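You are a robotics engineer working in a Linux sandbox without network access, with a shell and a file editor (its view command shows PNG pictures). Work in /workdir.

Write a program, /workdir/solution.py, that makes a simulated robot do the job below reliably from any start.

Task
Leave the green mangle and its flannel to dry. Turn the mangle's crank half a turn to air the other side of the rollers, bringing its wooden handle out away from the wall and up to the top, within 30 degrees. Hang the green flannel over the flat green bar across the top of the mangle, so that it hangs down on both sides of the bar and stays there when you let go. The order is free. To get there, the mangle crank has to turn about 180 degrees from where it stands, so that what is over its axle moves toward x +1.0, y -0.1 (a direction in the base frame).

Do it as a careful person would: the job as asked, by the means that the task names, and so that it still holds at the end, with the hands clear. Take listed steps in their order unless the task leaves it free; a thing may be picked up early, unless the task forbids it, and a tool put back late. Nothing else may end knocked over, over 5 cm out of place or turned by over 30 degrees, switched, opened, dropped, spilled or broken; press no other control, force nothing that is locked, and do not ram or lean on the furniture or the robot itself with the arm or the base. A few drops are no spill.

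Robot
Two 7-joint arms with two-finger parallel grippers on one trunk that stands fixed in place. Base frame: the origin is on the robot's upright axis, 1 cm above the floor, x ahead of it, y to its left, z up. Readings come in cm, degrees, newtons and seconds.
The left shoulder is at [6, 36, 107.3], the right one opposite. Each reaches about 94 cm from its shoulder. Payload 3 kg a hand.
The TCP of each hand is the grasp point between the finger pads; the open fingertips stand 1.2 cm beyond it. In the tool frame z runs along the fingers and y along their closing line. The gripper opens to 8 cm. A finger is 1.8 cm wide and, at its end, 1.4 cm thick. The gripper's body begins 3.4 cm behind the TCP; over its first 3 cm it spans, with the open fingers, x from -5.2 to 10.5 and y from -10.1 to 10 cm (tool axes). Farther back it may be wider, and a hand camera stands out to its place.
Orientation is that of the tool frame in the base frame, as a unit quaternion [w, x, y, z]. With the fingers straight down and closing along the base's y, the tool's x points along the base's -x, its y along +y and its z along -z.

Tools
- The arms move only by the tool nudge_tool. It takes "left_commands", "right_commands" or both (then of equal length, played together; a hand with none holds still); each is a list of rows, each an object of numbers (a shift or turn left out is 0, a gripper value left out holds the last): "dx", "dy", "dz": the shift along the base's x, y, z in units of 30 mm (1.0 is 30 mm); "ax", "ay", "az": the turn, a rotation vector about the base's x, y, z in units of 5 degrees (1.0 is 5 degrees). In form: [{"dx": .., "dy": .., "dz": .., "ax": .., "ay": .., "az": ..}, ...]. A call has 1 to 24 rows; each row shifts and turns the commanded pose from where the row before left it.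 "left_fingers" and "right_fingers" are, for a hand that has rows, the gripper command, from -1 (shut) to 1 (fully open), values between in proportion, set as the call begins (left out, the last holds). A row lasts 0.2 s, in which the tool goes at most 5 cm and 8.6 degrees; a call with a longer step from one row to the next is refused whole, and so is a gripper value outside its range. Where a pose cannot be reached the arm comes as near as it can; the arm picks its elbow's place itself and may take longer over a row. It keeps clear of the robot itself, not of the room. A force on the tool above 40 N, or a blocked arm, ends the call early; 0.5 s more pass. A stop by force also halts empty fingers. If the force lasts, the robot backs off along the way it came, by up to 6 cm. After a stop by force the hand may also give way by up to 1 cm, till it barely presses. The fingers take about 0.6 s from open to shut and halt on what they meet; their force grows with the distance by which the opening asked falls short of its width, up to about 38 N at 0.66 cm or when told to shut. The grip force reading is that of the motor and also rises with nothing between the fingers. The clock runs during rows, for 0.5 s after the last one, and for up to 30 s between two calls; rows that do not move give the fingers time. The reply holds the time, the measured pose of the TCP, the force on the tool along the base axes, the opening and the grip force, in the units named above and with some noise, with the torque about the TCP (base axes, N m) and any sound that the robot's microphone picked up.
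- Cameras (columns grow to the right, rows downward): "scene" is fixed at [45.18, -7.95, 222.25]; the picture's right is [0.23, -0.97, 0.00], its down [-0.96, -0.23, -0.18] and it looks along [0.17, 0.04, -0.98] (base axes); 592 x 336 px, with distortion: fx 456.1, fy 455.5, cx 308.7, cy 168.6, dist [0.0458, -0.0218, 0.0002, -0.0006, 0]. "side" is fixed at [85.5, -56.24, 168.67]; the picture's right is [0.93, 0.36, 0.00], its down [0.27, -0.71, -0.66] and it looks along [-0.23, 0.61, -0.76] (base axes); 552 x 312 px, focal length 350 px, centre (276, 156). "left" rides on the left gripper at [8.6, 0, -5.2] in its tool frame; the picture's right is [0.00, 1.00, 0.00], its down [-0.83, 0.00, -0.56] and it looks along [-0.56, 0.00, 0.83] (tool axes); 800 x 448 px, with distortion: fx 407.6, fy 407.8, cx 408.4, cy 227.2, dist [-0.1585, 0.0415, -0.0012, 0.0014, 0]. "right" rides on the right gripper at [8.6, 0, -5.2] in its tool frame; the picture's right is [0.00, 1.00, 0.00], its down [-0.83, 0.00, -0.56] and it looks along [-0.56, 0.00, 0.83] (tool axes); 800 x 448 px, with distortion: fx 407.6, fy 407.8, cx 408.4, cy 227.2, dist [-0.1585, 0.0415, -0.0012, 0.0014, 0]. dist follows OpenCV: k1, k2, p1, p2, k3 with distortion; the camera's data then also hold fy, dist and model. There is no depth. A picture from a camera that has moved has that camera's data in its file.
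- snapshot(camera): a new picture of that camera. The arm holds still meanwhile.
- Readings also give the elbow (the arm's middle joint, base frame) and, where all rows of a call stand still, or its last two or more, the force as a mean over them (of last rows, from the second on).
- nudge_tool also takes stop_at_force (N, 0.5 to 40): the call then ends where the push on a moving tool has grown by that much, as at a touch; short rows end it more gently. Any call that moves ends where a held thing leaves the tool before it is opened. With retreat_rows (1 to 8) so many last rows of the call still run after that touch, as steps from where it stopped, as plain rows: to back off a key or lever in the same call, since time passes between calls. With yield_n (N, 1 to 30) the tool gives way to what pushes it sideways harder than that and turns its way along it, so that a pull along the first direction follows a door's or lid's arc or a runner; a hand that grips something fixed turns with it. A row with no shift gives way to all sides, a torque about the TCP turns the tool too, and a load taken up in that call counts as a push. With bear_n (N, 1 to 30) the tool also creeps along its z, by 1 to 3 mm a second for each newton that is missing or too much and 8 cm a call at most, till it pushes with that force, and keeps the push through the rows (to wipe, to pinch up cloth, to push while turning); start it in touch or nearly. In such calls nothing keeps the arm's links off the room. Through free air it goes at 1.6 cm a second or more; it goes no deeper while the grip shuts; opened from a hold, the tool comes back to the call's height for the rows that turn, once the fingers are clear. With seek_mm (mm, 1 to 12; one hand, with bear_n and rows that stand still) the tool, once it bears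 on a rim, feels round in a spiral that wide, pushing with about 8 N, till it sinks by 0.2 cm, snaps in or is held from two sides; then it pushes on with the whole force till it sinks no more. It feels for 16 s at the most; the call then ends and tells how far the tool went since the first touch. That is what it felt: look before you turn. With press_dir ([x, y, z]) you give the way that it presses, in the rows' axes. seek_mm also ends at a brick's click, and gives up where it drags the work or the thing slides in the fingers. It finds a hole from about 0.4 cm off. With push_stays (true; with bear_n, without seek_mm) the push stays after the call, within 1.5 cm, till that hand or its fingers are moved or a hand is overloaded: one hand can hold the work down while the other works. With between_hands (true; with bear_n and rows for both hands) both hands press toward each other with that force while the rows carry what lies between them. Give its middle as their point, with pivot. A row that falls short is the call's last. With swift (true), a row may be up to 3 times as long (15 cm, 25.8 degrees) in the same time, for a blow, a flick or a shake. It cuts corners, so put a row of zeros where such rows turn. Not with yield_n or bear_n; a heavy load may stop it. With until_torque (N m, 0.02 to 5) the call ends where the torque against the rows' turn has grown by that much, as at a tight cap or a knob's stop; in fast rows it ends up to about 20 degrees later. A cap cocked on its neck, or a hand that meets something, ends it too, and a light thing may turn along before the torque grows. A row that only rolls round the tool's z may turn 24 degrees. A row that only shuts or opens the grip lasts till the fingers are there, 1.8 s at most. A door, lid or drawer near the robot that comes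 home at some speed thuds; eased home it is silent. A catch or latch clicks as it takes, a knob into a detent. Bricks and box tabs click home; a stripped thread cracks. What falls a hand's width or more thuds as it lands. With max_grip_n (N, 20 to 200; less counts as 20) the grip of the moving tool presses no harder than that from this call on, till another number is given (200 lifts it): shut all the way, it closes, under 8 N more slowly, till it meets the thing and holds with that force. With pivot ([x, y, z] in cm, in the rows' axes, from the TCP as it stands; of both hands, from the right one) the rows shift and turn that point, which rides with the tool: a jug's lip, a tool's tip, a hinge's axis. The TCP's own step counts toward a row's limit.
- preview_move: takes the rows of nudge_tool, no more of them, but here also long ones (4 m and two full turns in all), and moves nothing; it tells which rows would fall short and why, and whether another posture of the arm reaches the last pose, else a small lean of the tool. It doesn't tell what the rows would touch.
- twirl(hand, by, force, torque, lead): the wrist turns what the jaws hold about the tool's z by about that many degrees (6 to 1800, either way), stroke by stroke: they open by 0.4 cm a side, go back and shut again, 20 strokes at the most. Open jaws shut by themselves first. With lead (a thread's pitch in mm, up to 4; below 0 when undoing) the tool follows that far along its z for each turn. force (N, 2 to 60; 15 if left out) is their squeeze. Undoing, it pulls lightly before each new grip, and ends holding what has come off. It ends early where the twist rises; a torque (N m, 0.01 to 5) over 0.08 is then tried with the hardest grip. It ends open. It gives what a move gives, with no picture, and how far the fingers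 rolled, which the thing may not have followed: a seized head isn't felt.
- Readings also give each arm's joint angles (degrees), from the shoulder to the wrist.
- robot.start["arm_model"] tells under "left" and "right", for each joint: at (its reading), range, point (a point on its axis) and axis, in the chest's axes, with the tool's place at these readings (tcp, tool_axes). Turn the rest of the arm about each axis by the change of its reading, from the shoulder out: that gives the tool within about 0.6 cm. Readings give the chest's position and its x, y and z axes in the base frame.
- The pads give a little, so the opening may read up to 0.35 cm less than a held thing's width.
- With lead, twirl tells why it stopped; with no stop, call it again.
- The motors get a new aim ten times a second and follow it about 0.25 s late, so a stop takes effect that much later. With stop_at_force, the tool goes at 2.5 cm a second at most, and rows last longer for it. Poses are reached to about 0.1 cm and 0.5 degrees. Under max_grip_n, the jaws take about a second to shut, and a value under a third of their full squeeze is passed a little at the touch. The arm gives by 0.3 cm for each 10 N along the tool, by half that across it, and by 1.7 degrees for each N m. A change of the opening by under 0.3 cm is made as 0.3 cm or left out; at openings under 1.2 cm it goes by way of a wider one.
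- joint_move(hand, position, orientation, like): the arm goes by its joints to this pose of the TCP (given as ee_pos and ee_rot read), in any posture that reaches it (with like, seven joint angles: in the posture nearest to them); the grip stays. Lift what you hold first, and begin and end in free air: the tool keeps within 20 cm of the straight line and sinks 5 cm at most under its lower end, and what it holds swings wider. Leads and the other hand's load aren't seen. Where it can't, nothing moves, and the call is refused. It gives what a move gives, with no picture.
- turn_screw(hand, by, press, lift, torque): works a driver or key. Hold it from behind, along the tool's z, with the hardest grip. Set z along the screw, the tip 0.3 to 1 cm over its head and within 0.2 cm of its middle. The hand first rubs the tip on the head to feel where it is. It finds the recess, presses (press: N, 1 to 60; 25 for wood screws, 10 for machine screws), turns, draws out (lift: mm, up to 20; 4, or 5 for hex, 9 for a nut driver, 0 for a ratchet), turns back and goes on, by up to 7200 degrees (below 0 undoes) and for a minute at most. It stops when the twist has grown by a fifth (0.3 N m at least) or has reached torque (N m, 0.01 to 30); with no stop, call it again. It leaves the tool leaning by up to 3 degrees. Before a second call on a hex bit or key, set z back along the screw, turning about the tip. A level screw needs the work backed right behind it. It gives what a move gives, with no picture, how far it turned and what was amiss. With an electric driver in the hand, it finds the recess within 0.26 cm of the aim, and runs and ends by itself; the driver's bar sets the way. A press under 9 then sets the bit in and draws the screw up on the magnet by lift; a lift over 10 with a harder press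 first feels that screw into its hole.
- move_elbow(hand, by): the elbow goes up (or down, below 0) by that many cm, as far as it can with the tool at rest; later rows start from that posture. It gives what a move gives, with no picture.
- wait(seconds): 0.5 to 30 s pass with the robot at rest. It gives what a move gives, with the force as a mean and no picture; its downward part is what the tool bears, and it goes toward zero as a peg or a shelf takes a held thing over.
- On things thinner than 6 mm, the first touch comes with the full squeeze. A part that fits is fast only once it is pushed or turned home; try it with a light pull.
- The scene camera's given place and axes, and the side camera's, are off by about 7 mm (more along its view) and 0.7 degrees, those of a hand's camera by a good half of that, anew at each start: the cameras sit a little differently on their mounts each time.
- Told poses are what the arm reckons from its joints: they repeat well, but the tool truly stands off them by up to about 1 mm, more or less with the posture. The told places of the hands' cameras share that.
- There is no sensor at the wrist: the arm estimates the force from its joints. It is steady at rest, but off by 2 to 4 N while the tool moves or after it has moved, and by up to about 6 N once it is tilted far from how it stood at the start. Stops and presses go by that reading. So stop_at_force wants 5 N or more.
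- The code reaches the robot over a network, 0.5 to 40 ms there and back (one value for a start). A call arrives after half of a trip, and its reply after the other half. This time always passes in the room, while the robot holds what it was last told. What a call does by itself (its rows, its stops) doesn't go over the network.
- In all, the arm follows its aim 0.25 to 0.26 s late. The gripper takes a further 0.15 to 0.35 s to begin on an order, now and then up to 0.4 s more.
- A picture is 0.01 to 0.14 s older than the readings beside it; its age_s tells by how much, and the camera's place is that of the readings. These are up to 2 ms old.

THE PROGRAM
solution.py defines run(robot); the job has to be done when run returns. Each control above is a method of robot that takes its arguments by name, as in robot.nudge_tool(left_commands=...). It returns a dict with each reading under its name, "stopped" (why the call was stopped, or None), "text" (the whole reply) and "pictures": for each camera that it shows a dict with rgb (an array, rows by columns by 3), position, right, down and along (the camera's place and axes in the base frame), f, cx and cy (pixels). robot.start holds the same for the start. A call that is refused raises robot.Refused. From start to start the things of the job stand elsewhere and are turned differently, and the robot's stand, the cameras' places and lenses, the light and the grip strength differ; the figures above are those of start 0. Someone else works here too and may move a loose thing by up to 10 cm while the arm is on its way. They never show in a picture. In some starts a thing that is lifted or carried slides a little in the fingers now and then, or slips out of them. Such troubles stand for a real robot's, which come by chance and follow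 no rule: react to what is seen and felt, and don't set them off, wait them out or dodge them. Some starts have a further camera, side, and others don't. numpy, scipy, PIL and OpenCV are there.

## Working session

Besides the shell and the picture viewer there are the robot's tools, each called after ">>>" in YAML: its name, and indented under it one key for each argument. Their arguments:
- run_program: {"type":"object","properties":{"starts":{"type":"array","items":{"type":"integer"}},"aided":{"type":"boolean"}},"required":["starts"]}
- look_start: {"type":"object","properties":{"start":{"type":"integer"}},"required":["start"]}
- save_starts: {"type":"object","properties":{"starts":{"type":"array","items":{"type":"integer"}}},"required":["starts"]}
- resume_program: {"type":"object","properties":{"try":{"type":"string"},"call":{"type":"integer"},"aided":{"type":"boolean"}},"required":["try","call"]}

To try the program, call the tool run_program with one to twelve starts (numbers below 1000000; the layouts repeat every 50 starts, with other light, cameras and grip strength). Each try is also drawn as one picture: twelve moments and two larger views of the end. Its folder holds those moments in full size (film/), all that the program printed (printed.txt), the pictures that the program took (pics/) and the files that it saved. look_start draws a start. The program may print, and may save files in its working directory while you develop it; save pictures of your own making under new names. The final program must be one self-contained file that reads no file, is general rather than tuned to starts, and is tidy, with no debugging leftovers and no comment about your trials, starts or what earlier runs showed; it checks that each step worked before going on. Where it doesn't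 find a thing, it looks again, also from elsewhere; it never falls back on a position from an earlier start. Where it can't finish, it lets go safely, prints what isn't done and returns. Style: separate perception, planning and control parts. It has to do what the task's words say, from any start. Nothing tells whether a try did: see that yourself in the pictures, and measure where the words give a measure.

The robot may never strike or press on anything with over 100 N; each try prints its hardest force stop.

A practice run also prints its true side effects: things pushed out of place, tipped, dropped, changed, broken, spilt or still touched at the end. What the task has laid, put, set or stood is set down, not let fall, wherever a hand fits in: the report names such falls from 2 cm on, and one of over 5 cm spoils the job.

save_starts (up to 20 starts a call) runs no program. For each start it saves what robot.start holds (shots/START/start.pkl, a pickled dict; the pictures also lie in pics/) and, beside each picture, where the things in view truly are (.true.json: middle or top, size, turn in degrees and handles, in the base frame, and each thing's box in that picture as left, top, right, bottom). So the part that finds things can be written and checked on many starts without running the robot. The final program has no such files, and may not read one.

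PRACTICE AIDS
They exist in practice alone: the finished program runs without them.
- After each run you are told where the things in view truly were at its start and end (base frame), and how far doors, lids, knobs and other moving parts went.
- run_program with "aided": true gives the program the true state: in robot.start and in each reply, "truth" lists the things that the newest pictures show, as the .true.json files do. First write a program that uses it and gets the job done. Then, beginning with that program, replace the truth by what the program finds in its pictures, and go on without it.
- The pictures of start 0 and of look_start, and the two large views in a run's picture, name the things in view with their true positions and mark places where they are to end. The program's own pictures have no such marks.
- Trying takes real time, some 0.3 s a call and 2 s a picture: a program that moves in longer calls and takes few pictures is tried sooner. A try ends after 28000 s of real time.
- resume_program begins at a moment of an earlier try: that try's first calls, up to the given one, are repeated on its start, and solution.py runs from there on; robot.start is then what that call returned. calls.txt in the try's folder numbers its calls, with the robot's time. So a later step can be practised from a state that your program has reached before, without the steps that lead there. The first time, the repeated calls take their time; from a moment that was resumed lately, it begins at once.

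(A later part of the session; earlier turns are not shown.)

```bash
cd /workdir && cat src/3_things.py && cat dbg.py which.py inj.py | cut -c1-200 && ls runs | tail -20
```

```text
# ======================================================================================
# Perception: the crank and the flannel
# ======================================================================================

def crank_angle(view, pose):
    """The handle's angle as one picture shows it, or None."""
    wood = view.masks["wood"].astype(np.float32)

    def contrast(angle):
        points, outward = handle_solid(angle).outline(pose.place)
        if not view.holds(view.pixels(pose, points)).all():
            return 0.0
        return np.mean([view.read(wood, view.pixels(pose, points - gap * outward))
                        - view.read(wood, view.pixels(pose, points + gap * outward))
                        for gap in (0.15, 0.4, 0.7, 1.0)])

    rough = max(np.arange(-90.0, 270.0, 2.0), key=contrast)
    angle = max(around(rough, 2.0, 0.25), key=contrast)
    return angle if contrast(angle) > 0.4 else None


def in_sight(eye, points):
    """Which points the mangle does not hide."""
    return np.all([part.depth(eye, points - eye) > 1 for part in FIXED_PARTS], 0)


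class Silhouette:
    """The flannel's patch in one picture."""

    def __init__(self, view, pose):
        self.view, self.pose = view, pose
        cloth = cv2.medianBlur(view.masks["cloth"].astype(np.uint8), 3)
        blobs = cv2.morphologyEx(cloth, cv2.MORPH_OPEN, np.ones((5, 5), np.uint8))
        labels = cv2.connectedComponents(blobs)[1]
        largest = np.bincount(labels.ravel(), (blobs * view.rgb[..., 1]).ravel()).argmax()
        self.patch = 4.0 * np.argwhere((blobs * (labels == largest))[::4, ::4])[:, ::-1]
        self.found = len(self.patch) > 60
        self.gap = cv2.distanceTransform(1 - cloth, cv2.DIST_L2, 5)

    def shown(self, points):
        return (self.view.holds(self.view.pixels(self.pose, points))
                & in_sight(self.pose.place, points))

    def misses(self, points, shown):
        """In cm: from the shown points to the patch, and from the patch to the points."""
        pixels = self.view.pixels(self.pose, points)
        scale = np.linalg.norm(points.mean(0) - self.pose.place) / self.view.focal[0]
        return (scale * self.view.read(self.gap, pixels[shown]),
                np.maximum(scale * KDTree(pixels).query(self.patch)[0] - 0.35, 0))


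Ledge = namedtuple("Ledge", "front back top guesses")
BOARD = Ledge(BOARD_FRONT, np.inf, BOARD_TOP, grid((-17, -12), (-8, 0, 8), range(-60, 91, 30)))
BAR = Ledge(-BAR_HALF, BAR_HALF, BAR_TOP, grid((-6, -3, 0, 3), (-6, 0, 6), [0]))


class Drape:
    """The flannel as a rectangle that lies on a ledge and hangs over its edges.

    The shape is its middle (x, y), yaw, length and width as if it lay level, and how steeply it
    comes to hang in front and behind.  Folded or bunched, it comes out smaller than it is.
    Its points run from the front hem to the back hem.
    """

    SHEET = np.stack(np.meshgrid(np.linspace(-0.5, 0.5, 45), np.linspace(-0.5, 0.5, 31),
                                 indexing="ij"), -1)
    USUAL = np.array([CLOTH_LENGTH, CLOTH_WIDTH, 70.0, 70.0])

    def __init__(self, ledge, shape):
        self.ledge, self.shape, self.misfit = ledge, shape, 1.0
        self.x, self.y, self.yaw, self.length, self.width, front_slope, back_slope = shape
        flat = self.SHEET * (shape[3:5] - 0.7) @ turn(Z, self.yaw)[:2, :2].T + (self.x, self.y)
        run = around(ledge.front + 3.0, 30.0, 0.25)
        slope = np.radians(front_slope * self._bend(ledge.front - run)
                           - back_slope * self._bend(run - ledge.back))
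        ahead, up = 0.25 * np.cumsum([np.cos(slope), np.sin(slope)], 1)
        level = len(run) // 2
        self.points = np.stack([np.interp(flat[..., 0], run, ahead - ahead[level] + run[level]),
                                flat[..., 1],
                                np.interp(flat[..., 0], run, up - up[level] + ledge.top + 0.7)], -1)

    @staticmethod
    def _bend(past_edge):
        return 1 - np.exp(-(np.maximum(past_edge + 2.5, 0) / 4.0) ** 2)

    @property
    def credible(self):
        """Whether it agrees with the pictures and has the ledge under it."""
        return self.misfit < 0.4 and np.mean(self.points[..., 2] > self.ledge.top) > 0.15

    @classmethod
    def fit(cls, ledge, silhouettes):
        """The drape that explains the silhouettes best; misfit is the share that it doesn't."""
        def shown_of(shape):
            points = cls(ledge, shape).points.reshape(-1, 3)
            return [each.shown(points) for each in silhouettes]

        def misses(shape, shown):
            points = cls(ledge, shape).points.reshape(-1, 3)
            return [miss for each, part in zip(silhouettes, shown)
                    for miss in each.misses(points, part) if len(miss)]

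        def costs(shape, shown):
            damped = [np.sqrt(np.log1p(miss ** 2) / len(miss)) for miss in misses(shape, shown)]
            return np.concatenate(damped + [(shape[3:] - cls.USUAL) * (0.03, 0.03, 0.002, 0.002)])

        shape = min((np.r_[guess, cls.USUAL] for guess in ledge.guesses),
                    key=lambda guess: np.sum(costs(guess, shown_of(guess)) ** 2))
        for _ in range(3):
            shape = least_squares(costs, shape, x_scale=(1, 1, 5, 1, 1, 10, 10), ftol=1e-2,
                                  max_nfev=8, args=(shown_of(shape),)).x
        drape = cls(ledge, shape)
        drape.misfit = max(np.mean(miss > 0.6) for miss in misses(shape, shown_of(shape)))
        return drape


def find_drape(silhouettes, ledges):
    """The flannel on one of these ledges, or None."""
    silhouettes = [each for each in silhouettes if each.found]
    drapes = [Drape.fit(ledge, silhouettes) for ledge in ledges if len(silhouettes) > 1]
    return min((drape for drape in drapes if drape.credible),
               key=lambda drape: drape.misfit, default=None)

import time as _time
np.set_printoptions(precision=2,suppress=True,linewidth=220)
def LOG(*a):
    with open('log.txt','a') as f: print(*a,file=f)
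def _show(s,tag):
    r=s.reply
    if s.mangle.stand is None: return
    ex=[l for l in r['text'].split('\n') if not l.startswith(('left_','right_','chest','time')) and 'allow a turn' not in l and 'stops so far' not in l]
    LOG(tag,s.side,'t',r['time'],'p',s.pose.place,'F',(np.array(r[s.side+'_contact_force'])@s.mangle.frame.axes).round(1),'w',r[s.side+'_grip_width'],'q',np.round(r[s.side+'_joint angles']).astype(int
_n=Arm._nudge
def _nudge(s,rows,**k):
    _n(s,rows,**k);_show(s,'N')
Arm._nudge=_nudge
_TF={}
def TRUTH(r,m):
    for x in r.get('truth') or []:
        if x['name']=='mangle crank':
            if not _TF:
                p=np.array(x['pivot']);y=p-x['handles'][0];_TF['f']=np.r_[p,np.degrees(np.arctan2(-y[0],y[1]))]
            LOG('  T crank',x['now'],'err',(m.stand[:3]-_TF['f'][:3])@m.frame.axes,round(m.stand[3]-_TF['f'][3],2))
    for x in r.get('truth') or []:
        if x['name']=='green flannel' and _TF:
            p,R=_TF['f'][:3],turn(Z,_TF['f'][3])
            LOG('  T flannel',((np.array(x['centre'])-p)@R).round(1),np.round((np.array(x['own_corners'])-p)@R,1).tolist(),'top',round(x['top_z']-p[2],1))
def _look(s):
    r=s.robot.snapshot(camera=s.side)
    if s.mangle.stand is not None:
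        if not _TF: TRUTH(s.robot.start,s.mangle)
        TRUTH(r,s.mangle)
    return View(s.side,r['pictures'][s.side])
Arm.look=_look
_f=Drape.fit.__func__
def _fit(c,ledge,*a,**k):
    t=_time.time();D=_f(c,ledge,*a,**k)
    LOG('  D' if D.credible else '  d','bar' if ledge is BAR else 'board',len(a[0]),D.shape.round(1),round(D.misfit,3),D.points[[0,-1]].mean(1).round(1).tolist(),round(_time.time()-t,1));return D
Drape.fit=classmethod(_fit)
_c=crank_angle
def crank_angle(*a):
    r=_c(*a);LOG('  C',r);return r
_mf=Mangle._fit
def _mfit(s,r):
    x=_mf(s,r);LOG('  M',round(x,2),s.stand);return x
Mangle._fit=_mfit

_T={(59.0, 15.7, 122.2): 0, (63.2, 21.2, 124.4): 1, (48.0, 31.3, 130.5): 2, (48.4, 23.1, 127.4): 3, (47.0, 24.8, 125.8): 4, (46.4, 14.2, 129.1): 5, (62.6, 25.5, 128.0): 6, (47.5, 10.0, 130.1): 7, (60.
def WHICH(robot):
    p=np.array(robot.start['left_ee_pos']);k=min(_T,key=lambda k:np.linalg.norm(p-k));return _T[k] if np.linalg.norm(p-k)<.3 else -1
_cy=Job._carry;_done=[]
def _carry(s,way):
    n=WHICH(s.robot)
    if _done or n>=100: return _cy(s,way)
    _done.append(1)
    full=[s.left.pose]+list(way);t=[0.5,1,1.4,1.8,2.2,2.6,3,3.4,3.8,4.4][n%10]
    i=int(t);f=t-i;a,b=full[i],full[i+1]
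    mid=Pose(a.place+f*(b.place-a.place),Rotation.from_rotvec(f*Rotation.from_matrix(b.axes@a.axes.T).as_rotvec()).as_matrix()@a.axes)
    s.left.follow(full[1:i+1]+[mid],1.8);s.left.grip(1.5);s.left.grip(0)
    raise Trouble("injected slip")
Job._carry=_carry
021_start16
021_start27
021_start29
021_start4
022_start102
022_start16
022_start29
022_start352
023_start0
023_start1
023_start102
023_start2
023_start3
023_start352
023_start4
023_start5
023_start6
023_start7
023_start8
023_start9
```

```bash
cd /workdir && for s in 1 2; do echo == $s; d=$(ls -d runs/023_start$s); ls $d; cat $d/printed.txt; grep -v '^N' $d/log.txt | cut -c1-220; done
```

```text
== 1
calls.txt
film
film.png
log.txt
pics
printed.txt
solution.py
The crank's handle is at the top.
Looking again: injected slip
The flannel is not hung over the bar: it is to be seen neither on the board nor on the bar.
  M 0.93 [74.23 12.9  88.45 -0.58]
  T crank 0.0 err [-0.47 -0.1   0.05] 0.19
  T flannel [-15.7   0.2   2.7] [[-24.9, -7.2, -1.1], [-5.6, -8.0, 3.1], [-4.8, 7.0, 3.1], [-25.3, 7.7, 0.4]] top 3.7
  T crank 0.0 err [-0.47 -0.1   0.05] 0.19
  T flannel [-15.7   0.2   2.7] [[-24.9, -7.2, -1.1], [-5.6, -8.0, 3.1], [-4.8, 7.0, 3.1], [-25.3, 7.7, 0.4]] top 3.7
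  M 0.91 [74.66 13.05 88.56 -0.67]
  T crank 0.0 err [-0.04  0.05  0.16] 0.1
  T flannel [-15.7   0.2   2.7] [[-24.9, -7.2, -1.1], [-5.6, -8.0, 3.1], [-4.8, 7.0, 3.1], [-25.3, 7.7, 0.4]] top 3.7
  M 0.88 [74.7  13.   88.36 -0.84]
  C -0.5
  T crank 176.8 err [-0.   -0.   -0.04] -0.08
  T flannel [-15.7   0.2   2.7] [[-24.9, -7.2, -1.1], [-5.6, -8.0, 3.1], [-4.8, 7.0, 3.1], [-25.3, 7.7, 0.4]] top 3.7
  M 0.85 [74.69 12.98 88.34 -0.88]
  C 176.75
  T crank 176.8 err [-0.01 -0.02 -0.06] -0.11
  T flannel [-15.7   0.2   2.7] [[-24.9, -7.2, -1.1], [-5.6, -8.0, 3.1], [-4.8, 7.0, 3.1], [-25.3, 7.7, 0.4]] top 3.7
  M 0.85 [74.7  12.97 88.41 -0.84]
  T crank 176.8 err [-0.   -0.03  0.01] -0.08
  T flannel [-15.7   0.2   2.7] [[-24.9, -7.2, -1.1], [-5.6, -8.0, 3.1], [-4.8, 7.0, 3.1], [-25.3, 7.7, 0.4]] top 3.7
  T crank 176.8 err [-0.   -0.03  0.01] -0.08
  T flannel [-15.7   0.2   2.7] [[-24.9, -7.2, -1.1], [-5.6, -8.0, 3.1], [-4.8, 7.0, 3.1], [-25.3, 7.7, 0.4]] top 3.7
  D board 2 [-16.    0.2  -1.8  22.1  15.1  71.9  70. ] 0.0 [[-24.9, 0.5, -0.4], [-5.4, -0.1, 3.5]] 1.2
  d bar 2 [-14.5  -3.6  -0.9  28.   21.3  37.8  70. ] 0.553 [[-23.4, -3.4, 1.8], [-0.9, -3.8, 16.6]] 0.6
  T crank 176.8 err [-0.   -0.03  0.01] -0.08
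  T flannel [-15.7   0.2   2.7] [[-24.9, -7.2, -1.1], [-5.6, -8.0, 3.1], [-4.8, 7.0, 3.1], [-25.3, 7.7, 0.4]] top 3.7
  T crank 176.8 err [-0.   -0.03  0.01] -0.08
  T flannel [-15.7   0.2   2.7] [[-24.9, -7.2, -1.1], [-5.6, -8.0, 3.1], [-4.8, 7.0, 3.1], [-25.3, 7.7, 0.4]] top 3.7
  D board 2 [-16.   -0.1  -2.   21.9  15.   72.8  70. ] 0.001 [[-24.8, 0.3, -0.3], [-5.4, -0.5, 3.5]] 1.9
  T crank 176.8 err [-0.   -0.03  0.01] -0.08
  T flannel [-13.1   1.6   3.3] [[-5.3, 10.5, 3.1], [-5.5, -0.3, 3.1], [-20.3, -0.4, 3.1], [-20.0, 10.4, 3.1]] top 4.1
  T crank 176.8 err [-0.   -0.03  0.01] -0.08
  T flannel [-13.1   1.6   3.3] [[-5.3, 10.5, 3.1], [-5.5, -0.3, 3.1], [-20.3, -0.4, 3.1], [-20.0, 10.4, 3.1]] top 4.1
  D board 2 [-13.2   2.4  88.6  16.8  14.9  70.   70. ] 0.0 [[-13.4, -5.6, 3.5], [-13.0, 10.5, 3.5]] 0.6
  d bar 2 [-19.6   0.4  -0.2  21.2  18.7  50.2  70. ] 0.327 [[-20.9, 0.4, -3.3], [-7.8, 0.4, 12.4]] 0.5
  T crank 176.8 err [-0.   -0.03  0.01] -0.08
  T flannel [ 9.1 -0.4  0.1] [[11.3, -8.9, 0.4], [8.6, -6.8, -0.5], [7.3, 7.3, -0.5], [17.9, 2.6, -0.5]] top 2.9
  T crank 176.8 err [-0.   -0.03  0.01] -0.08
  T flannel [ 9.1 -0.4  0.1] [[11.3, -8.9, 0.4], [8.6, -6.8, -0.5], [7.3, 7.3, -0.5], [17.9, 2.6, -0.5]] top 2.9
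  T crank 176.8 err [-0.   -0.03  0.01] -0.08
  T flannel [ 9.1 -0.4  0.1] [[11.3, -8.9, 0.4], [8.6, -6.8, -0.5], [7.3, 7.3, -0.5], [17.9, 2.6, -0.5]] top 2.9
  T crank 176.8 err [-0.   -0.03  0.01] -0.08
  T flannel [ 9.1 -0.4  0.1] [[11.3, -8.9, 0.4], [8.6, -6.8, -0.5], [7.3, 7.3, -0.5], [17.9, 2.6, -0.5]] top 2.9
  d board 2 [  2.2 -10.5  51.8  28.7   9.8  70.   70. ] 0.778 [[-6.4, -21.5, 3.5], [10.0, 0.5, 3.5]] 0.5
  d bar 2 [  2.8  -7.5   0.   30.2  20.3 158.5  51. ] 0.799 [[2.6, -7.5, 10.6], [12.9, -7.5, 5.8]] 0.2
== 2
calls.txt
film
film.png
log.txt
pics
printed.txt
solution.py
The crank's handle is at the top.
Looking again: injected slip
The flannel is not hung over the bar: it is to be seen neither on the board nor on the bar.
  M 0.81 [69.55 22.6  90.33  6.9 ]
  T crank 0.0 err [-0.3   0.44  0.33] 0.2
  T flannel [-15.7   0.2   2.6] [[-24.9, -7.1, -1.1], [-5.6, -8.0, 3.1], [-4.8, 7.0, 3.1], [-25.3, 7.7, 0.4]] top 3.7
  T crank 0.0 err [-0.3   0.44  0.33] 0.2
  T flannel [-15.7   0.2   2.6] [[-24.9, -7.1, -1.1], [-5.6, -8.0, 3.1], [-4.8, 7.0, 3.1], [-25.3, 7.7, 0.4]] top 3.7
  M 0.82 [69.81 22.26 90.55  6.94]
  T crank 0.0 err [-0.08  0.07  0.55] 0.24
  T flannel [-15.7   0.2   2.6] [[-24.9, -7.1, -1.1], [-5.6, -8.0, 3.1], [-4.8, 7.0, 3.1], [-25.3, 7.7, 0.4]] top 3.7
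  M 0.82 [69.86 22.18 90.23  6.54]
  C 0.0
  T crank 178.0 err [-0.04 -0.01  0.23] -0.16
  T flannel [-15.7   0.2   2.6] [[-24.9, -7.1, -1.1], [-5.6, -8.0, 3.1], [-4.8, 7.0, 3.1], [-25.3, 7.7, 0.4]] top 3.7
  M 0.8 [69.85 22.17 90.21  6.49]
  C 178.0
  T crank 178.0 err [-0.05 -0.02  0.21] -0.21
  T flannel [-15.7   0.2   2.6] [[-24.9, -7.1, -1.1], [-5.6, -8.0, 3.1], [-4.8, 7.0, 3.1], [-25.3, 7.7, 0.4]] top 3.7
  M 0.8 [69.91 22.22 90.06  6.61]
  T crank 178.0 err [0.01 0.02 0.06] -0.09
  T flannel [-15.7   0.2   2.6] [[-24.9, -7.1, -1.1], [-5.6, -8.0, 3.1], [-4.8, 7.0, 3.1], [-25.3, 7.7, 0.4]] top 3.7
  T crank 178.0 err [0.01 0.02 0.06] -0.09
  T flannel [-15.7   0.2   2.6] [[-24.9, -7.1, -1.1], [-5.6, -8.0, 3.1], [-4.8, 7.0, 3.1], [-25.3, 7.7, 0.4]] top 3.7
  D board 2 [-16.3   0.1  -1.4  22.4  15.1  72.   70. ] 0.0 [[-25.0, 0.4, -0.8], [-5.5, -0.1, 3.5]] 0.7
  d bar 2 [-10.7  -4.   -0.4  32.6  22.3  35.4  70.6] 0.608 [[-22.7, -3.9, 3.5], [4.6, -4.1, 14.7]] 0.6
  T crank 178.0 err [0.01 0.02 0.06] -0.09
  T flannel [-15.7   0.2   2.6] [[-24.9, -7.1, -1.1], [-5.6, -8.0, 3.1], [-4.8, 7.0, 3.1], [-25.3, 7.7, 0.4]] top 3.7
  T crank 178.0 err [0.01 0.02 0.06] -0.09
  T flannel [-15.7   0.2   2.6] [[-24.9, -7.1, -1.1], [-5.6, -8.0, 3.1], [-4.8, 7.0, 3.1], [-25.3, 7.7, 0.4]] top 3.7
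  D board 2 [-16.   -0.4  -2.9  22.   14.9  71.7  70. ] 0.0 [[-24.8, 0.1, -0.3], [-5.3, -1.0, 3.5]] 0.8
  T crank 178.0 err [0.01 0.02 0.06] -0.09
  T flannel [-12.1   1.8   3.6] [[-5.7, 12.1, 3.1], [-5.3, -8.1, 4.1], [-17.4, -2.3, 3.1], [-20.4, 9.9, 3.1]] top 6.1
  T crank 178.0 err [0.01 0.02 0.06] -0.09
  T flannel [-12.1   1.8   3.6] [[-5.7, 12.1, 3.1], [-5.3, -8.1, 4.1], [-17.4, -2.3, 3.1], [-20.4, 9.9, 3.1]] top 6.1
  D board 2 [-12.    2.7 -87.2  17.1  14.5  70.   70. ] 0.048 [[-12.4, 10.9, 3.5], [-11.6, -5.5, 3.5]] 0.7
  d bar 2 [-14.1  -0.6  -0.1  23.1  21.9  49.2  70. ] 0.518 [[-18.3, -0.6, 0.4], [-2.9, -0.6, 16.4]] 0.5
  T crank 178.0 err [0.01 0.02 0.06] -0.09
  T flannel [ 9.2 -0.1  0.5] [[4.8, -8.1, -0.5], [8.7, -7.7, 2.4], [5.6, 6.3, 0.3], [3.8, 6.3, -0.5]] top 3.1
  T crank 178.0 err [0.01 0.02 0.06] -0.09
  T flannel [ 9.2 -0.1  0.5] [[4.8, -8.1, -0.5], [8.7, -7.7, 2.4], [5.6, 6.3, 0.3], [3.8, 6.3, -0.5]] top 3.1
  T crank 178.0 err [0.01 0.02 0.06] -0.09
  T flannel [ 9.2 -0.1  0.5] [[4.8, -8.1, -0.5], [8.7, -7.7, 2.4], [5.6, 6.3, 0.3], [3.8, 6.3, -0.5]] top 3.1
  T crank 178.0 err [0.01 0.02 0.06] -0.09
  T flannel [ 9.2 -0.1  0.5] [[4.8, -8.1, -0.5], [8.7, -7.7, 2.4], [5.6, 6.3, 0.3], [3.8, 6.3, -0.5]] top 3.1
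  d board 2 [ 2.1 -9.7 51.8 30.3 10.9 70.  70. ] 0.767 [[-7.0, -21.3, 3.5], [10.1, 1.9, 3.5]] 0.5
  d bar 2 [  2.3  -7.5   0.1  27.2  21.8 159.8  45.6] 0.763 [[1.8, -7.5, 11.0], [12.3, -7.5, 8.2]] 0.2
```

View /workdir/runs/023_start1/film.png

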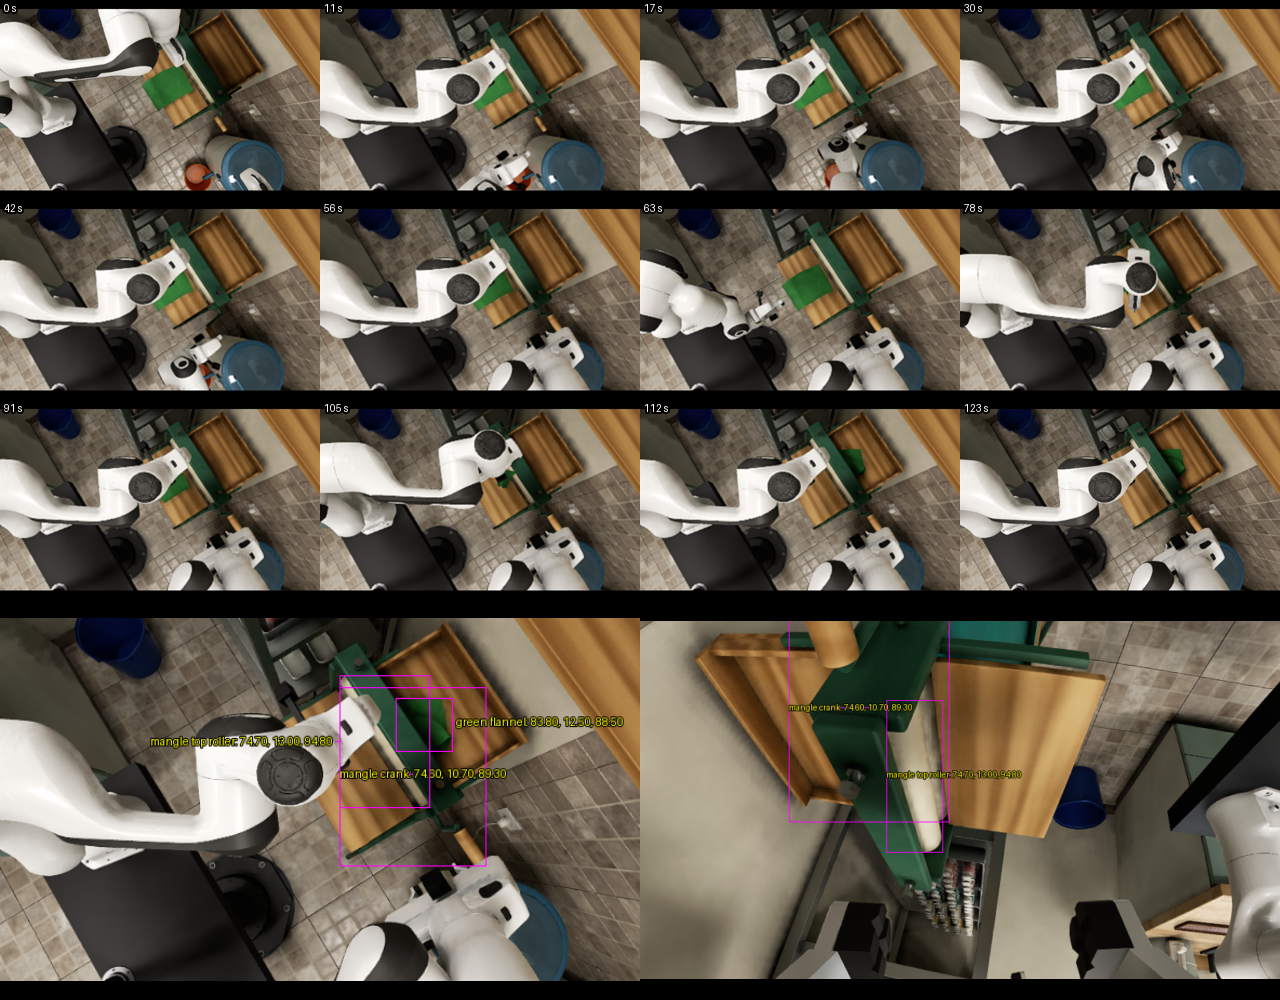

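```bash
cd /workdir && for s in 0 3 4 5 6 7 8 9; do echo == $s; d=runs/023_start$s; cat $d/printed.txt | cut -c1-100| uniq -c; grep -E '^  (D |T flannel)' $d/log.txt | uniq | cut -c1-150 | awk '!s[$0]++' | tail -n +4; done; ls runs/023_start1/pics; cat runs/023_start1/calls.txt | cut -c1-100 | tail -32
```

```text
== 0
      1 The crank's handle is at the top.
      1 Looking again: injected slip
      1 Looking again: the flannel is not between the fingers
      1 Looking again: the flannel is bunched up and has to be laid out first
      1 The flannel is not hung over the bar: it is to be seen neither on the board nor on the bar.
  T flannel [-13.1   1.2   4. ] [[-5.5, 10.1, 3.1], [-7.2, -0.2, 3.1], [-17.6, -4.4, 3.1], [-19.3, 7.9, 6.9]] top 7.0
  D board 2 [-12.4   2.   85.1  16.5  12.2  70.   70. ] 0.032 [[-13.0, -5.8, 3.5], [-11.7, 9.9, 3.5]] 0.6
  T flannel [-13.6   0.7   3.6] [[-4.3, 8.0, 3.1], [-7.5, -2.3, 3.1], [-17.5, -1.7, 3.1], [-19.0, 9.8, 3.1]] top 6.1
  D board 2 [-13.1   1.5  78.7  15.8  13.8  69.   70. ] 0.006 [[-14.6, -5.9, 3.5], [-11.7, 9.0, 3.5]] 0.6
  T flannel [-11.8   9.5   4.5] [[-3.5, 4.8, 3.1], [-8.5, 7.5, 4.9], [-15.4, 7.2, 4.4], [-12.1, 6.7, 3.1]] top 7.5
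  D board 2 [-11.3  10.2 -22.   17.3   8.1  70.   70. ] 0.084 [[-19.0, 13.3, 3.5], [-3.6, 7.0, 3.5]] 0.5
  T flannel [11.3  0.   0.3] [[22.3, 3.2, -0.5], [15.6, -1.0, -0.5], [6.9, -3.8, -0.5], [10.6, 2.1, -0.4]] top 2.7
== 3
      1 The crank's handle is at the top.
      1 Looking again: injected slip
      8 Looking again: the flannel is not between the fingers
      1 The flannel is not hung over the bar: it does not hang down on both sides of the bar.
  T flannel [-13.9   3.1   4. ] [[-5.2, 10.2, 3.1], [-9.9, 3.9, 3.1], [-18.9, 3.7, 3.1], [-20.1, 9.6, 3.1]] top 6.6
  D board 2 [-13.5   4.4  20.6  16.   10.5  72.2  70. ] 0.084 [[-20.7, 1.8, 3.4], [-6.4, 7.1, 3.5]] 0.5
  T flannel [-14.1   2.9   3.9] [[-7.8, 12.3, 3.1], [-10.4, 4.7, 3.1], [-19.1, 2.3, 3.1], [-21.9, 7.1, 3.1]] top 6.3
  D board 2 [-13.9   4.4  29.9  15.   10.9  69.9  70. ] 0.07 [[-20.1, 0.8, 3.4], [-7.7, 8.0, 3.5]] 0.7
  T flannel [-14.    3.9   3.9] [[-7.6, 13.2, 3.1], [-10.4, 5.7, 3.1], [-19.0, 3.4, 3.1], [-21.7, 8.4, 3.1]] top 6.1
  D board 2 [-13.8   5.5  29.1  15.1  10.9  69.9  70. ] 0.07 [[-20.1, 2.0, 3.4], [-7.5, 9.0, 3.5]] 0.6
  T flannel [-14.    4.7   3.9] [[-7.3, 13.8, 3.1], [-10.4, 6.5, 3.1], [-19.0, 4.3, 3.1], [-21.5, 9.4, 3.1]] top 6.1
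  D board 2 [-13.7   6.3  28.3  15.   10.8  68.8  70. ] 0.074 [[-20.0, 2.9, 3.4], [-7.4, 9.7, 3.5]] 0.5
  T flannel [-14.    5.7   3.9] [[-7.2, 14.8, 3.1], [-10.4, 7.5, 3.1], [-19.0, 5.4, 3.1], [-21.5, 10.5, 3.1]] top 6.1
  D board 2 [-13.7   7.3  28.   15.2  10.7  69.9  70. ] 0.071 [[-20.1, 3.9, 3.4], [-7.3, 10.7, 3.5]] 0.5
  T flannel [-14.    6.5   3.9] [[-7.3, 15.6, 3.1], [-10.3, 8.4, 3.1], [-19.0, 6.2, 3.1], [-21.5, 11.3, 3.1]] top 6.1
  D board 2 [-13.7   8.2  28.7  15.2  10.8  69.9  70. ] 0.073 [[-20.0, 4.7, 3.4], [-7.4, 11.6, 3.5]] 0.6
  T flannel [-14.1   7.4   3.9] [[-7.3, 16.5, 3.1], [-10.4, 9.3, 3.1], [-19.0, 7.2, 3.1], [-21.6, 12.2, 3.1]] top 6.1
  D board 2 [-13.7   9.1  30.   15.2  10.9  69.9  70. ] 0.069 [[-20.0, 5.5, 3.4], [-7.5, 12.7, 3.5]] 0.5
  T flannel [-14.    8.3   3.9] [[-7.5, 17.5, 3.1], [-10.5, 10.2, 3.1], [-18.9, 8.0, 3.1], [-21.7, 12.9, 3.1]] top 6.1
  D board 2 [-13.9  10.   30.8  15.2  11.   75.4  70. ] 0.066 [[-20.1, 6.3, 3.4], [-7.7, 13.7, 3.5]] 0.5
  T flannel [-14.1   9.2   3.9] [[-7.6, 18.5, 3.1], [-10.5, 11.1, 3.1], [-19.0, 8.8, 3.1], [-21.8, 13.7, 3.1]] top 6.1
  D board 2 [-14.   10.9  34.2  15.2  11.1  79.1  70. ] 0.063 [[-20.0, 6.8, 3.4], [-8.0, 15.0, 3.5]] 0.6
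== 4
      1 The crank's handle is at the top.
      1 Looking again: injected slip
      4 Looking again: the flannel is bunched up and has to be laid out first
      1 Looking again: the flannel is not between the fingers
      1 Looking again: the flannel is bunched up and has to be laid out first
      1 The flannel is not hung over the bar: it is to be seen neither on the board nor on the bar.
  T flannel [-10.1   0.1   4.4] [[-11.5, -1.1, 9.2], [-8.6, -7.4, 3.1], [-5.1, 7.1, 3.1], [-7.3, 5.4, 4.3]] top 9.2
  D board 2 [-10.2   0.4  85.1  15.5   7.8  70.   70. ] 0.13 [[-10.9, -7.0, 3.5], [-9.6, 7.7, 3.5]] 0.4
  T flannel [-14.8   6.9   4.6] [[-7.1, 5.4, 5.8], [-14.8, -2.1, 7.7], [-14.6, 7.6, 3.1], [-14.9, 16.8, 3.1]] top 9.3
  D board 2 [-14.6   8.7  28.5  11.1  12.   70.   70. ] 0.193 [[-19.2, 6.2, 3.5], [-10.1, 11.1, 3.5]] 0.5
  T flannel [-15.4   6.5   3.9] [[-6.3, 6.7, 3.2], [-13.2, 0.5, 3.8], [-10.6, 5.7, 3.1], [-16.4, 17.5, 3.1]] top 6.7
  D board 2 [-15.4   8.  -56.7  14.7  11.8 106.5  70. ] 0.077 [[-19.1, 13.8, 3.2], [-11.5, 2.1, 3.5]] 0.6
  T flannel [-14.2   5.7   4.6] [[-5.1, 8.4, 3.1], [-12.9, 3.6, 4.9], [-10.0, 6.9, 3.7], [-13.0, 1.1, 3.9]] top 8.0
  D board 2 [-12.9   6.4  22.5  12.9   8.6  70.   70. ] 0.14 [[-18.5, 4.0, 3.5], [-7.3, 8.7, 3.5]] 0.5
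  T flannel [-16.5   6.7   4.3] [[-6.9, 8.4, 3.1], [-14.7, 5.5, 4.2], [-12.4, 8.7, 3.6], [-17.2, -1.4, 4.4]] top 7.8
  D board 2 [-16.4   6.3 -43.   12.2  13.1 122.6  70. ] 0.088 [[-20.3, 10.2, 2.9], [-12.1, 2.4, 3.5]] 0.5
  T flannel [-16.4   7.1   4.1] [[-6.7, 8.3, 3.1], [-14.2, 5.6, 5.6], [-11.8, 8.2, 3.6], [-17.2, -1.4, 4.3]] top 7.0
  D board 2 [-16.    6.4 -46.6  11.9  13.5 108.   70. ] 0.058 [[-19.6, 10.5, 3.1], [-12.1, 2.4, 3.5]] 0.6
  T flannel [-18.4   4.5   4. ] [[-14.4, 5.5, 3.1], [-19.7, 15.4, 3.1], [-12.4, 9.8, 3.3], [-15.1, -3.0, 3.7]] top 6.2
  D board 2 [-18.4   4.7  84.6  16.8   8.5  60.5  70. ] 0.052 [[-19.1, -3.3, 3.4], [-17.6, 12.7, 3.5]] 0.6
  T flannel [10.  -1.9  0.6] [[4.7, -7.7, -0.5], [19.2, -1.9, -0.5], [10.6, -9.9, -0.4], [3.0, 5.9, 3.2]] top 3.4
== 5
      1 The crank's handle is at the top.
      1 Looking again: injected slip
      3 Looking again: the flannel is bunched up and has to be laid out first
      1 The flannel is not hung over the bar: it is to be seen neither on the board nor on the bar.
  T flannel [-8.3 -0.3  4.1] [[-13.1, -5.9, 3.5], [-13.5, -5.3, 3.1], [-6.6, 6.2, 3.1], [-14.2, 2.8, 3.1]] top 7.0
  D board 2 [-7.8  0.  93.  14.4 10.7 70.  70. ] 0.054 [[-7.4, -6.8, 3.5], [-8.1, 6.9, 3.5]] 0.5
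  T flannel [-13.    7.3   4.8] [[-18.5, 9.4, 3.4], [-16.7, 11.4, 3.7], [-16.4, 2.2, 3.1], [-16.8, 5.4, 3.1]] top 9.5
  D board 2 [-12.7   7.8  97.6  13.8   9.5  70.   70. ] 0.131 [[-11.8, 1.3, 3.5], [-13.6, 14.3, 3.5]] 0.5
  T flannel [-10.3   2.2   4.2] [[-3.9, 3.5, 3.2], [-16.2, -0.6, 3.1], [-16.7, 2.7, 3.7], [-10.5, -6.7, 3.1]] top 8.2
  D board 2 [-10.1   1.8 -52.7  15.7  10.1  70.   70. ] 0.056 [[-14.6, 7.8, 3.5], [-5.5, -4.2, 3.5]] 0.5
  T flannel [-12.9   4.    4.1] [[-5.7, -0.9, 3.1], [-19.6, 4.0, 3.1], [-19.4, 9.5, 4.1], [-17.5, -2.3, 3.1]] top 7.0
  D board 2 [-13.4   4.  106.6  16.7   9.4  70.   70. ] 0.06 [[-11.1, -3.7, 3.5], [-15.6, 11.7, 3.5]] 0.5
  T flannel [ 8.9 -2.8  0.4] [[3.8, 2.5, 0.3], [3.7, -2.7, 0.4], [3.1, -4.2, -0.5], [10.7, 6.2, -0.5]] top 3.2
== 6
      1 The crank's handle is at the top.
      1 Looking again: injected slip
      3 Looking again: the flannel is bunched up and has to be laid out first
      1 The flannel is not hung over the bar: it is to be seen neither on the board nor on the bar.
  T flannel [-8.8  0.2  4.1] [[-14.4, -9.2, 3.1], [-7.2, -6.3, 3.0], [-2.5, 4.5, 3.1], [-18.2, 4.9, 3.2]] top 7.4
  D board 2 [ -9.9   0.1 106.9  15.2  14.2  70.   70. ] 0.027 [[-7.8, -6.8, 3.5], [-12.0, 7.0, 3.5]] 0.5
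  T flannel [-11.    6.4   4.4] [[-17.5, 2.7, 3.7], [-8.9, 4.7, 5.0], [-10.0, 1.8, 3.1], [-16.3, -0.1, 3.1]] top 8.5
  D board 2 [-11.3   6.5  22.5  15.2   9.2  70.   70. ] 0.132 [[-18.0, 3.7, 3.5], [-4.6, 9.2, 3.5]] 0.5
  T flannel [-9.9  4.4  4.2] [[-17.4, 5.0, 4.2], [-3.6, -0.9, 5.7], [-11.2, -4.6, 3.1], [-15.2, 2.0, 3.1]] top 7.6
  D board 2 [ -9.1   3.8 -61.8  16.1  11.3  70.   70. ] 0.105 [[-12.7, 10.6, 3.5], [-5.4, -3.0, 3.5]] 0.6
  T flannel [-12.3   6.6   4. ] [[-20.9, 12.2, 3.6], [-10.2, -1.3, 3.7], [-10.3, -2.7, 3.1], [-18.8, 4.9, 3.1]] top 7.4
  D board 2 [-12.3   6.7 -48.1  19.6   8.4  73.3  70. ] 0.064 [[-18.6, 13.7, 3.5], [-6.0, -0.3, 3.5]] 0.5
  T flannel [10.8 -0.3 -0.2] [[13.2, -12.5, -0.5], [2.8, -2.0, -1.7], [5.4, 10.9, -0.5], [22.6, -1.0, -0.5]] top 2.1
== 7
      1 The crank's handle is at the top.
      1 Looking again: injected slip
      4 Looking again: the flannel is bunched up and has to be laid out first
      1 The flannel is not hung over the bar: it is to be seen neither on the board nor on the bar.
  T flannel [-6.7  0.1  4.3] [[-3.1, -7.2, 6.9], [-1.1, -5.9, 3.0], [-2.7, 6.6, 1.7], [-4.3, 7.5, 4.3]] top 6.9
  D board 2 [ -7.    0.7 -82.5  15.5   9.1  70.   70. ] 0.054 [[-7.9, 8.0, 3.5], [-6.0, -6.7, 3.5]] 0.7
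  T flannel [-13.3   3.8   4.2] [[-8.7, 2.3, 4.0], [-18.7, -2.1, 3.1], [-10.8, 3.2, 3.1], [-9.9, 1.9, 4.5]] top 7.6
  D board 2 [-13.3   3.7  74.7  13.1  10.   70.   70. ] 0.057 [[-15.0, -2.2, 3.5], [-11.7, 9.7, 3.5]] 0.5
  T flannel [-11.    5.8   4.3] [[-14.1, 0.9, 3.1], [-18.0, 4.3, 4.3], [-6.5, -2.4, 3.1], [-5.2, 12.5, 3.1]] top 7.8
  D board 2 [-10.7   6.1  85.9  13.6  11.4  70.   70. ] 0.127 [[-11.2, -0.3, 3.5], [-10.2, 12.5, 3.5]] 0.5
  T flannel [-16.1   5.6   4. ] [[-21.6, -0.3, 3.7], [-18.0, 13.7, 3.1], [-6.3, 5.5, 3.1], [-15.4, 6.7, 3.1]] top 7.6
  D board 2 [-15.3   5.8 -19.3  15.5  10.7  38.2  70. ] 0.067 [[-22.3, 8.3, 3.2], [-8.3, 3.4, 3.5]] 0.6
  T flannel [-17.8   8.4   4. ] [[-26.3, 5.7, -1.5], [-18.5, 8.1, 3.0], [-7.2, 9.2, 4.2], [-15.4, 4.6, 3.6]] top 6.9
  D board 2 [-19.4   8.8  -2.3  19.6   9.3  63.1  70. ] 0.104 [[-26.2, 9.2, -1.8], [-9.9, 8.4, 3.5]] 0.6
  T flannel [10.7  2.6  0.9] [[18.7, -2.6, -0.5], [10.2, 1.6, 0.0], [3.8, -0.4, -0.3], [6.3, -2.3, 3.1]] top 4.4
== 8
      1 The crank's handle is at the top.
      1 Looking again: injected slip
      2 Looking again: the flannel is bunched up and has to be laid out first
      1 The flannel is not hung over the bar: it is to be seen neither on the board nor on the bar.
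  T flannel [-7.5  0.8  3.5] [[-12.1, -7.5, 3.3], [-3.1, -7.0, 3.1], [-1.6, 7.6, 2.8], [-12.6, 7.4, 3.2]] top 5.7
  D board 2 [-7.6  0.8 90.5 15.5 10.6 70.  70. ] 0.026 [[-7.6, -6.6, 3.5], [-7.7, 8.2, 3.5]] 0.5
  T flannel [-10.1   5.6   4.8] [[-15.6, 4.6, 5.8], [-7.2, 1.5, 7.0], [-6.4, -2.8, 3.1], [-13.5, 13.4, 3.1]] top 8.5
  D board 2 [ -9.5   5.8 118.9  15.4   7.3  70.   70. ] 0.057 [[-6.0, -0.6, 3.5], [-13.1, 12.3, 3.5]] 0.5
  T flannel [-9.9  1.   3.6] [[-16.9, 12.2, 4.4], [-13.4, -6.9, 3.1], [-2.7, -6.3, 3.1], [-16.1, -1.9, 3.1]] top 6.0
  D board 2 [-10.4   1.2 -59.7  18.7   9.7  70.   70. ] 0.083 [[-14.9, 8.9, 3.5], [-5.9, -6.6, 3.5]] 0.5
  T flannel [ 6.5 -0.9  1.1] [[7.6, 4.4, 3.2], [12.1, 3.8, -0.5], [4.0, -7.8, 0.6], [2.4, -6.9, 2.2]] top 4.9
== 9
      1 The crank's handle is at the top.
      1 Looking again: injected slip
      1 Looking again: stopped in row 3 (left hand): the held thing left the tool; the commanded pose is now
      1 Looking again: the flannel is bunched up and has to be laid out first
      1 The flannel is not hung over the bar: it is to be seen neither on the board nor on the bar.
  T flannel [-12.6   1.4   3.3] [[-5.1, 10.4, 3.1], [-4.8, -0.8, 3.1], [-19.5, -0.4, 3.1], [-19.7, 10.3, 3.1]] top 4.4
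  D board 2 [-12.8   2.4  89.6  16.8  14.9  70.   70. ] 0.001 [[-12.9, -5.6, 3.5], [-12.8, 10.5, 3.5]] 0.7
  T flannel [-12.6   0.7   3.3] [[-4.7, 9.5, 3.1], [-4.9, -1.0, 3.1], [-19.5, -1.1, 3.1], [-19.6, 9.3, 3.1]] top 4.5
  D board 2 [-12.7   1.6  88.9  16.3  14.9  70.   70. ] 0.001 [[-12.9, -6.2, 3.5], [-12.6, 9.4, 3.5]] 0.6
  T flannel [-11.4  10.7   3.8] [[-1.3, 7.5, 2.9], [-5.1, 10.3, 4.9], [-19.0, 6.6, 3.4], [-14.3, 4.9, 3.2]] top 5.7
  D board 2 [-11.5  10.8   1.6  16.5  10.4  70.   70. ] 0.064 [[-19.4, 10.6, 3.5], [-3.6, 11.1, 3.5]] 0.5
  T flannel [11.3  1.4  0.6] [[4.9, 1.9, -0.5], [20.7, 3.1, -0.5], [8.2, -2.0, 2.9], [8.0, -6.1, 0.6]] top 3.6
000_left.json
000_left.png
000_right.json
000_right.png
000_scene.json
000_scene.png
000_side.json
000_side.png
002_left.json
002_left.png
007_right.json
007_right.png
034_right.json
034_right.png
038_right.json
038_right.png
039_left.json
039_left.png
040_right.json
040_right.png
044_left.json
044_left.png
045_right.json
045_right.png
058_left.json
058_left.png
059_right.json
059_right.png
072_left.json
072_left.png
073_right.json
073_right.png
075_left.json
075_left.png
079_right.json
079_right.png
31 57.3 s snapshot
32 59.6 s nudge_tool
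33 63.2 s nudge_tool
34 63.2 s snapshot
35 63.2 s snapshot
36 66.8 s nudge_tool
37 68.3 s nudge_tool
38 70.2 s nudge_tool
39 71.1 s nudge_tool
40 72.5 s nudge_tool
41 78.0 s nudge_tool
42 82.9 s nudge_tool
43 84.0 s nudge_tool
44 88.4 s nudge_tool
45 88.4 s snapshot
46 88.5 s snapshot
47 90.8 s nudge_tool
48 94.9 s nudge_tool
49 97.6 s nudge_tool
50 101.2 s nudge_tool
51 105.1 s nudge_tool
52 108.0 s nudge_tool
53 109.5 s nudge_tool
54 112.0 s nudge_tool
55 112.1 s snapshot
56 112.1 s snapshot
57 115.1 s nudge_tool
58 115.1 s snapshot
59 118.1 s nudge_tool
60 120.8 s nudge_tool
61 120.8 s snapshot
62 123.4 s nudge_tool
```

```bash
cd /workdir && sed -n 1,75p src/2_mangle.py; grep -n -i -A8 "def rays" src_old/*; grep -n -i "view = \|_VIEW\|held\|dangl" src_old/* | head -30; cat k2.py | head -60
```

```text
# ======================================================================================
# Perception: pictures and the mangle
# ======================================================================================

def colour_masks(rgb):
    """Masks of wood, green paint and green cloth, with the colour cast taken out."""
    smooth = cv2.GaussianBlur(rgb.astype(np.float32), (0, 0), 1.0) + 4.0
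    red, green, blue = np.moveaxis(np.log(smooth), 2, 0)
    over_red, over_blue = green - red, green - blue
    grey = ((smooth.min(2) > 50) & (smooth.max(2) < 245)
            & (abs(over_red + 0.08) < 0.2) & (abs(over_blue - 0.13) < 0.25))
    if grey.any():
        over_red -= np.median(over_red[grey])
        over_blue -= np.median(over_blue[grey])
    greenish = (over_red > 0.3) & (over_blue > 0.15 * over_red)
    cloth = greenish & (over_blue > 0.61 * over_red) & (smooth[..., 1] > 24)
    wood = (over_blue - over_red > 0.27) & (over_red < 0.02) & (over_blue > 0.1)
    return {"wood": wood, "paint": greenish & ~cloth, "cloth": cloth}


class View:
    """One picture with its camera's pose in the base frame."""

    def __init__(self, camera, picture):
        self.camera = camera
        self.place = np.array(picture["position"], float)
        self.axes = np.array([picture[k] for k in ("right", "down", "along")], float).T
        self.focal = np.array([picture["f"], picture.get("fy", picture["f"])], float)
        self.centre = np.array([picture["cx"], picture["cy"]], float)
        self.dist = np.array(picture.get("dist", np.zeros(5)), float)
        self.rgb = np.asarray(picture["rgb"], np.float32)
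        self.masks = colour_masks(self.rgb)

    def pixels(self, pose, points):
        """Where points show, for a camera pose given in the points' frame."""
        local = (points - pose.place) @ pose.axes
        depth = np.maximum(local[..., 2], 1e-3)
        x, y = np.clip(local[..., 0] / depth, -2, 2), np.clip(local[..., 1] / depth, -2, 2)
        k1, k2, p1, p2, k3 = self.dist
        r = np.minimum(x * x + y * y, 2.5)
        gain = 1 + r * (k1 + r * (k2 + r * k3))
        bent = np.stack([x * gain + 2 * p1 * x * y + p2 * (r + 2 * x * x),
                         y * gain + 2 * p2 * x * y + p1 * (r + 2 * y * y)], -1)
        return bent * self.focal + self.centre

    def holds(self, pixels, margin=0):
        size = np.array(self.rgb.shape[1::-1])
        return ((pixels >= margin) & (pixels <= size - 1 - margin)).all(-1)

    @staticmethod
    def read(image, pixels, order=1):
        """Values of an image at pixels; 0 outside it."""
        return map_coordinates(np.asarray(image, np.float32),
                               [pixels[..., 1], pixels[..., 0]], order=order)


class Solid:
    """A convex part of the mangle."""

    def __init__(self, stuff, corners):
        self.stuff, self.corners = stuff, np.array(corners, float)
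        self.faces = ConvexHull(self.corners).equations

    @classmethod
    def box(cls, stuff, xs, ys, zs, bevel=0.0):
        corners = grid(xs, ys, zs)
        inward = np.sign(corners.mean(0) - corners) * bevel
        return cls(stuff, np.vstack([corners + inward * (1 - axis) for axis in (X, Y, Z)]))

    @classmethod
    def rod(cls, stuff, x, ys, z, radius):
        angles = np.linspace(0, 2 * np.pi, 20, endpoint=False)
        return cls(stuff, [(x + radius * np.cos(a), y, z + radius * np.sin(a))
                           for a in angles for y in ys])

src_old/2_mangle.py:46:    def rays(self, pose, pixels):
src_old/2_mangle.py-47-        bent = ((pixels - self.centre) / self.focal).reshape(-1, 1, 2)
src_old/2_mangle.py-48-        flat = cv2.undistortPointsIter(bent, np.eye(3), self.dist, None, None, (3, 30, 1e-8))
src_old/2_mangle.py-49-        return np.c_[flat.reshape(-1, 2), np.ones(len(flat))] @ pose.axes.T
src_old/2_mangle.py-50-
src_old/2_mangle.py-51-    def holds(self, pixels, margin=0):
src_old/2_mangle.py-52-        size = np.array(self.rgb.shape[1::-1])
src_old/2_mangle.py-53-        return ((pixels >= margin) & (pixels <= size - 1 - margin)).all(-1)
src_old/2_mangle.py-54-
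src_old/4_plan.py:19:CRANK_VIEWS = [hand_pose((-20, -32, 17), 90, 65), hand_pose((-21, -29, 12), 90, 68, -8)]
src_old/4_plan.py:20:BOARD_VIEW = hand_pose((-13, -26, 31), 90, 10, skew=-22)
src_old/4_plan.py:21:REAR_VIEW = hand_pose((3.5, -32, 29), 90, 68, 63)
src_old/4_plan.py:22:FRONT_VIEW = hand_pose((-21, 1, 23), -90, 70, 8)
src_old/6_job.py:13:        self.right.follow([BOARD_VIEW])
src_old/6_job.py:17:        self.right.swing(CRANK_VIEWS[0], RIGHT_POSTURE)
src_old/6_job.py:18:        view = self.right.look()
src_old/6_job.py:33:        arm.follow([drawn_back(arm.pose, 7), CRANK_VIEWS[0]])
src_old/6_job.py:36:        view = arm.look()
src_old/6_job.py:47:        R.follow([BOARD_VIEW])
src_old/6_job.py:49:        L.swing(FRONT_VIEW,LEFT_POSTURE);m.refine(L.look())
src_old/6_job.py:59:        L.follow([hand_pose((4,0,26),-90,40,0,skew),hand_pose((-10,0,28),-90,55,0,skew),FRONT_VIEW],3)
src_old/6_job.py:61:            s=[sil(L),sil(R)];R.follow([REAR_VIEW]);s.append(sil(R));R.follow([BOARD_VIEW])
src_old/6_job.py:65:            a,b=evening_way(D);L.grip(6);L.touch(a);L.slide(a,b);L.follow([shifted(L.pose,6*Z),FRONT_VIEW])
from kin import *
rng=np.random.default_rng(0)
def best(k,way,n=10,q0=None):
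    out=None
    for i in range(n):
        q=k.ik(way[0],k.at+rng.normal(0,40,7) if q0 is None else np.array(q0)+rng.normal(0,10*(i>0),7))
        if q is None: continue
        qs=[q]
        for w in way[1:]:
            q=k.ik(w,q)
            if q is None: break
            qs.append(q)
        else:
            qs=np.array(qs);c=min(k.clear(x) for x in qs);mg=np.minimum(qs-k.lim[:,0],k.lim[:,1]-qs).min()
            sc=min(c[0]+2,mg/3)
            if out is None or sc>out[0]: out=(round(sc,1),c,round(mg),qs[0].round().astype(int).tolist(),qs[-1].round().astype(int).tolist())
    return out and out[1:]
if __name__=='__main__':
    k=K(102,'left');print(k.lim)
    for name,x,rolls in (('C',-8.5,(0,180)),('mid',-17,(90,-90))):
      for roll in rolls:
        for tilt in (0,10,20):
          for skew in ((0,) if name=='C' else (-30,-15,0,15,30)):
            if name=='mid' and tilt: continue
            way=[S.hand_pose(p,roll,t,0,skew) for p,t in (((x,0,3.5),tilt),((x-1,0,12),tilt),((-10,0,24),tilt),((-5,0,26),20),((1,0,25),30),((6,0,20),30))]
            print(name,roll,tilt,skew,best(k,way))
```

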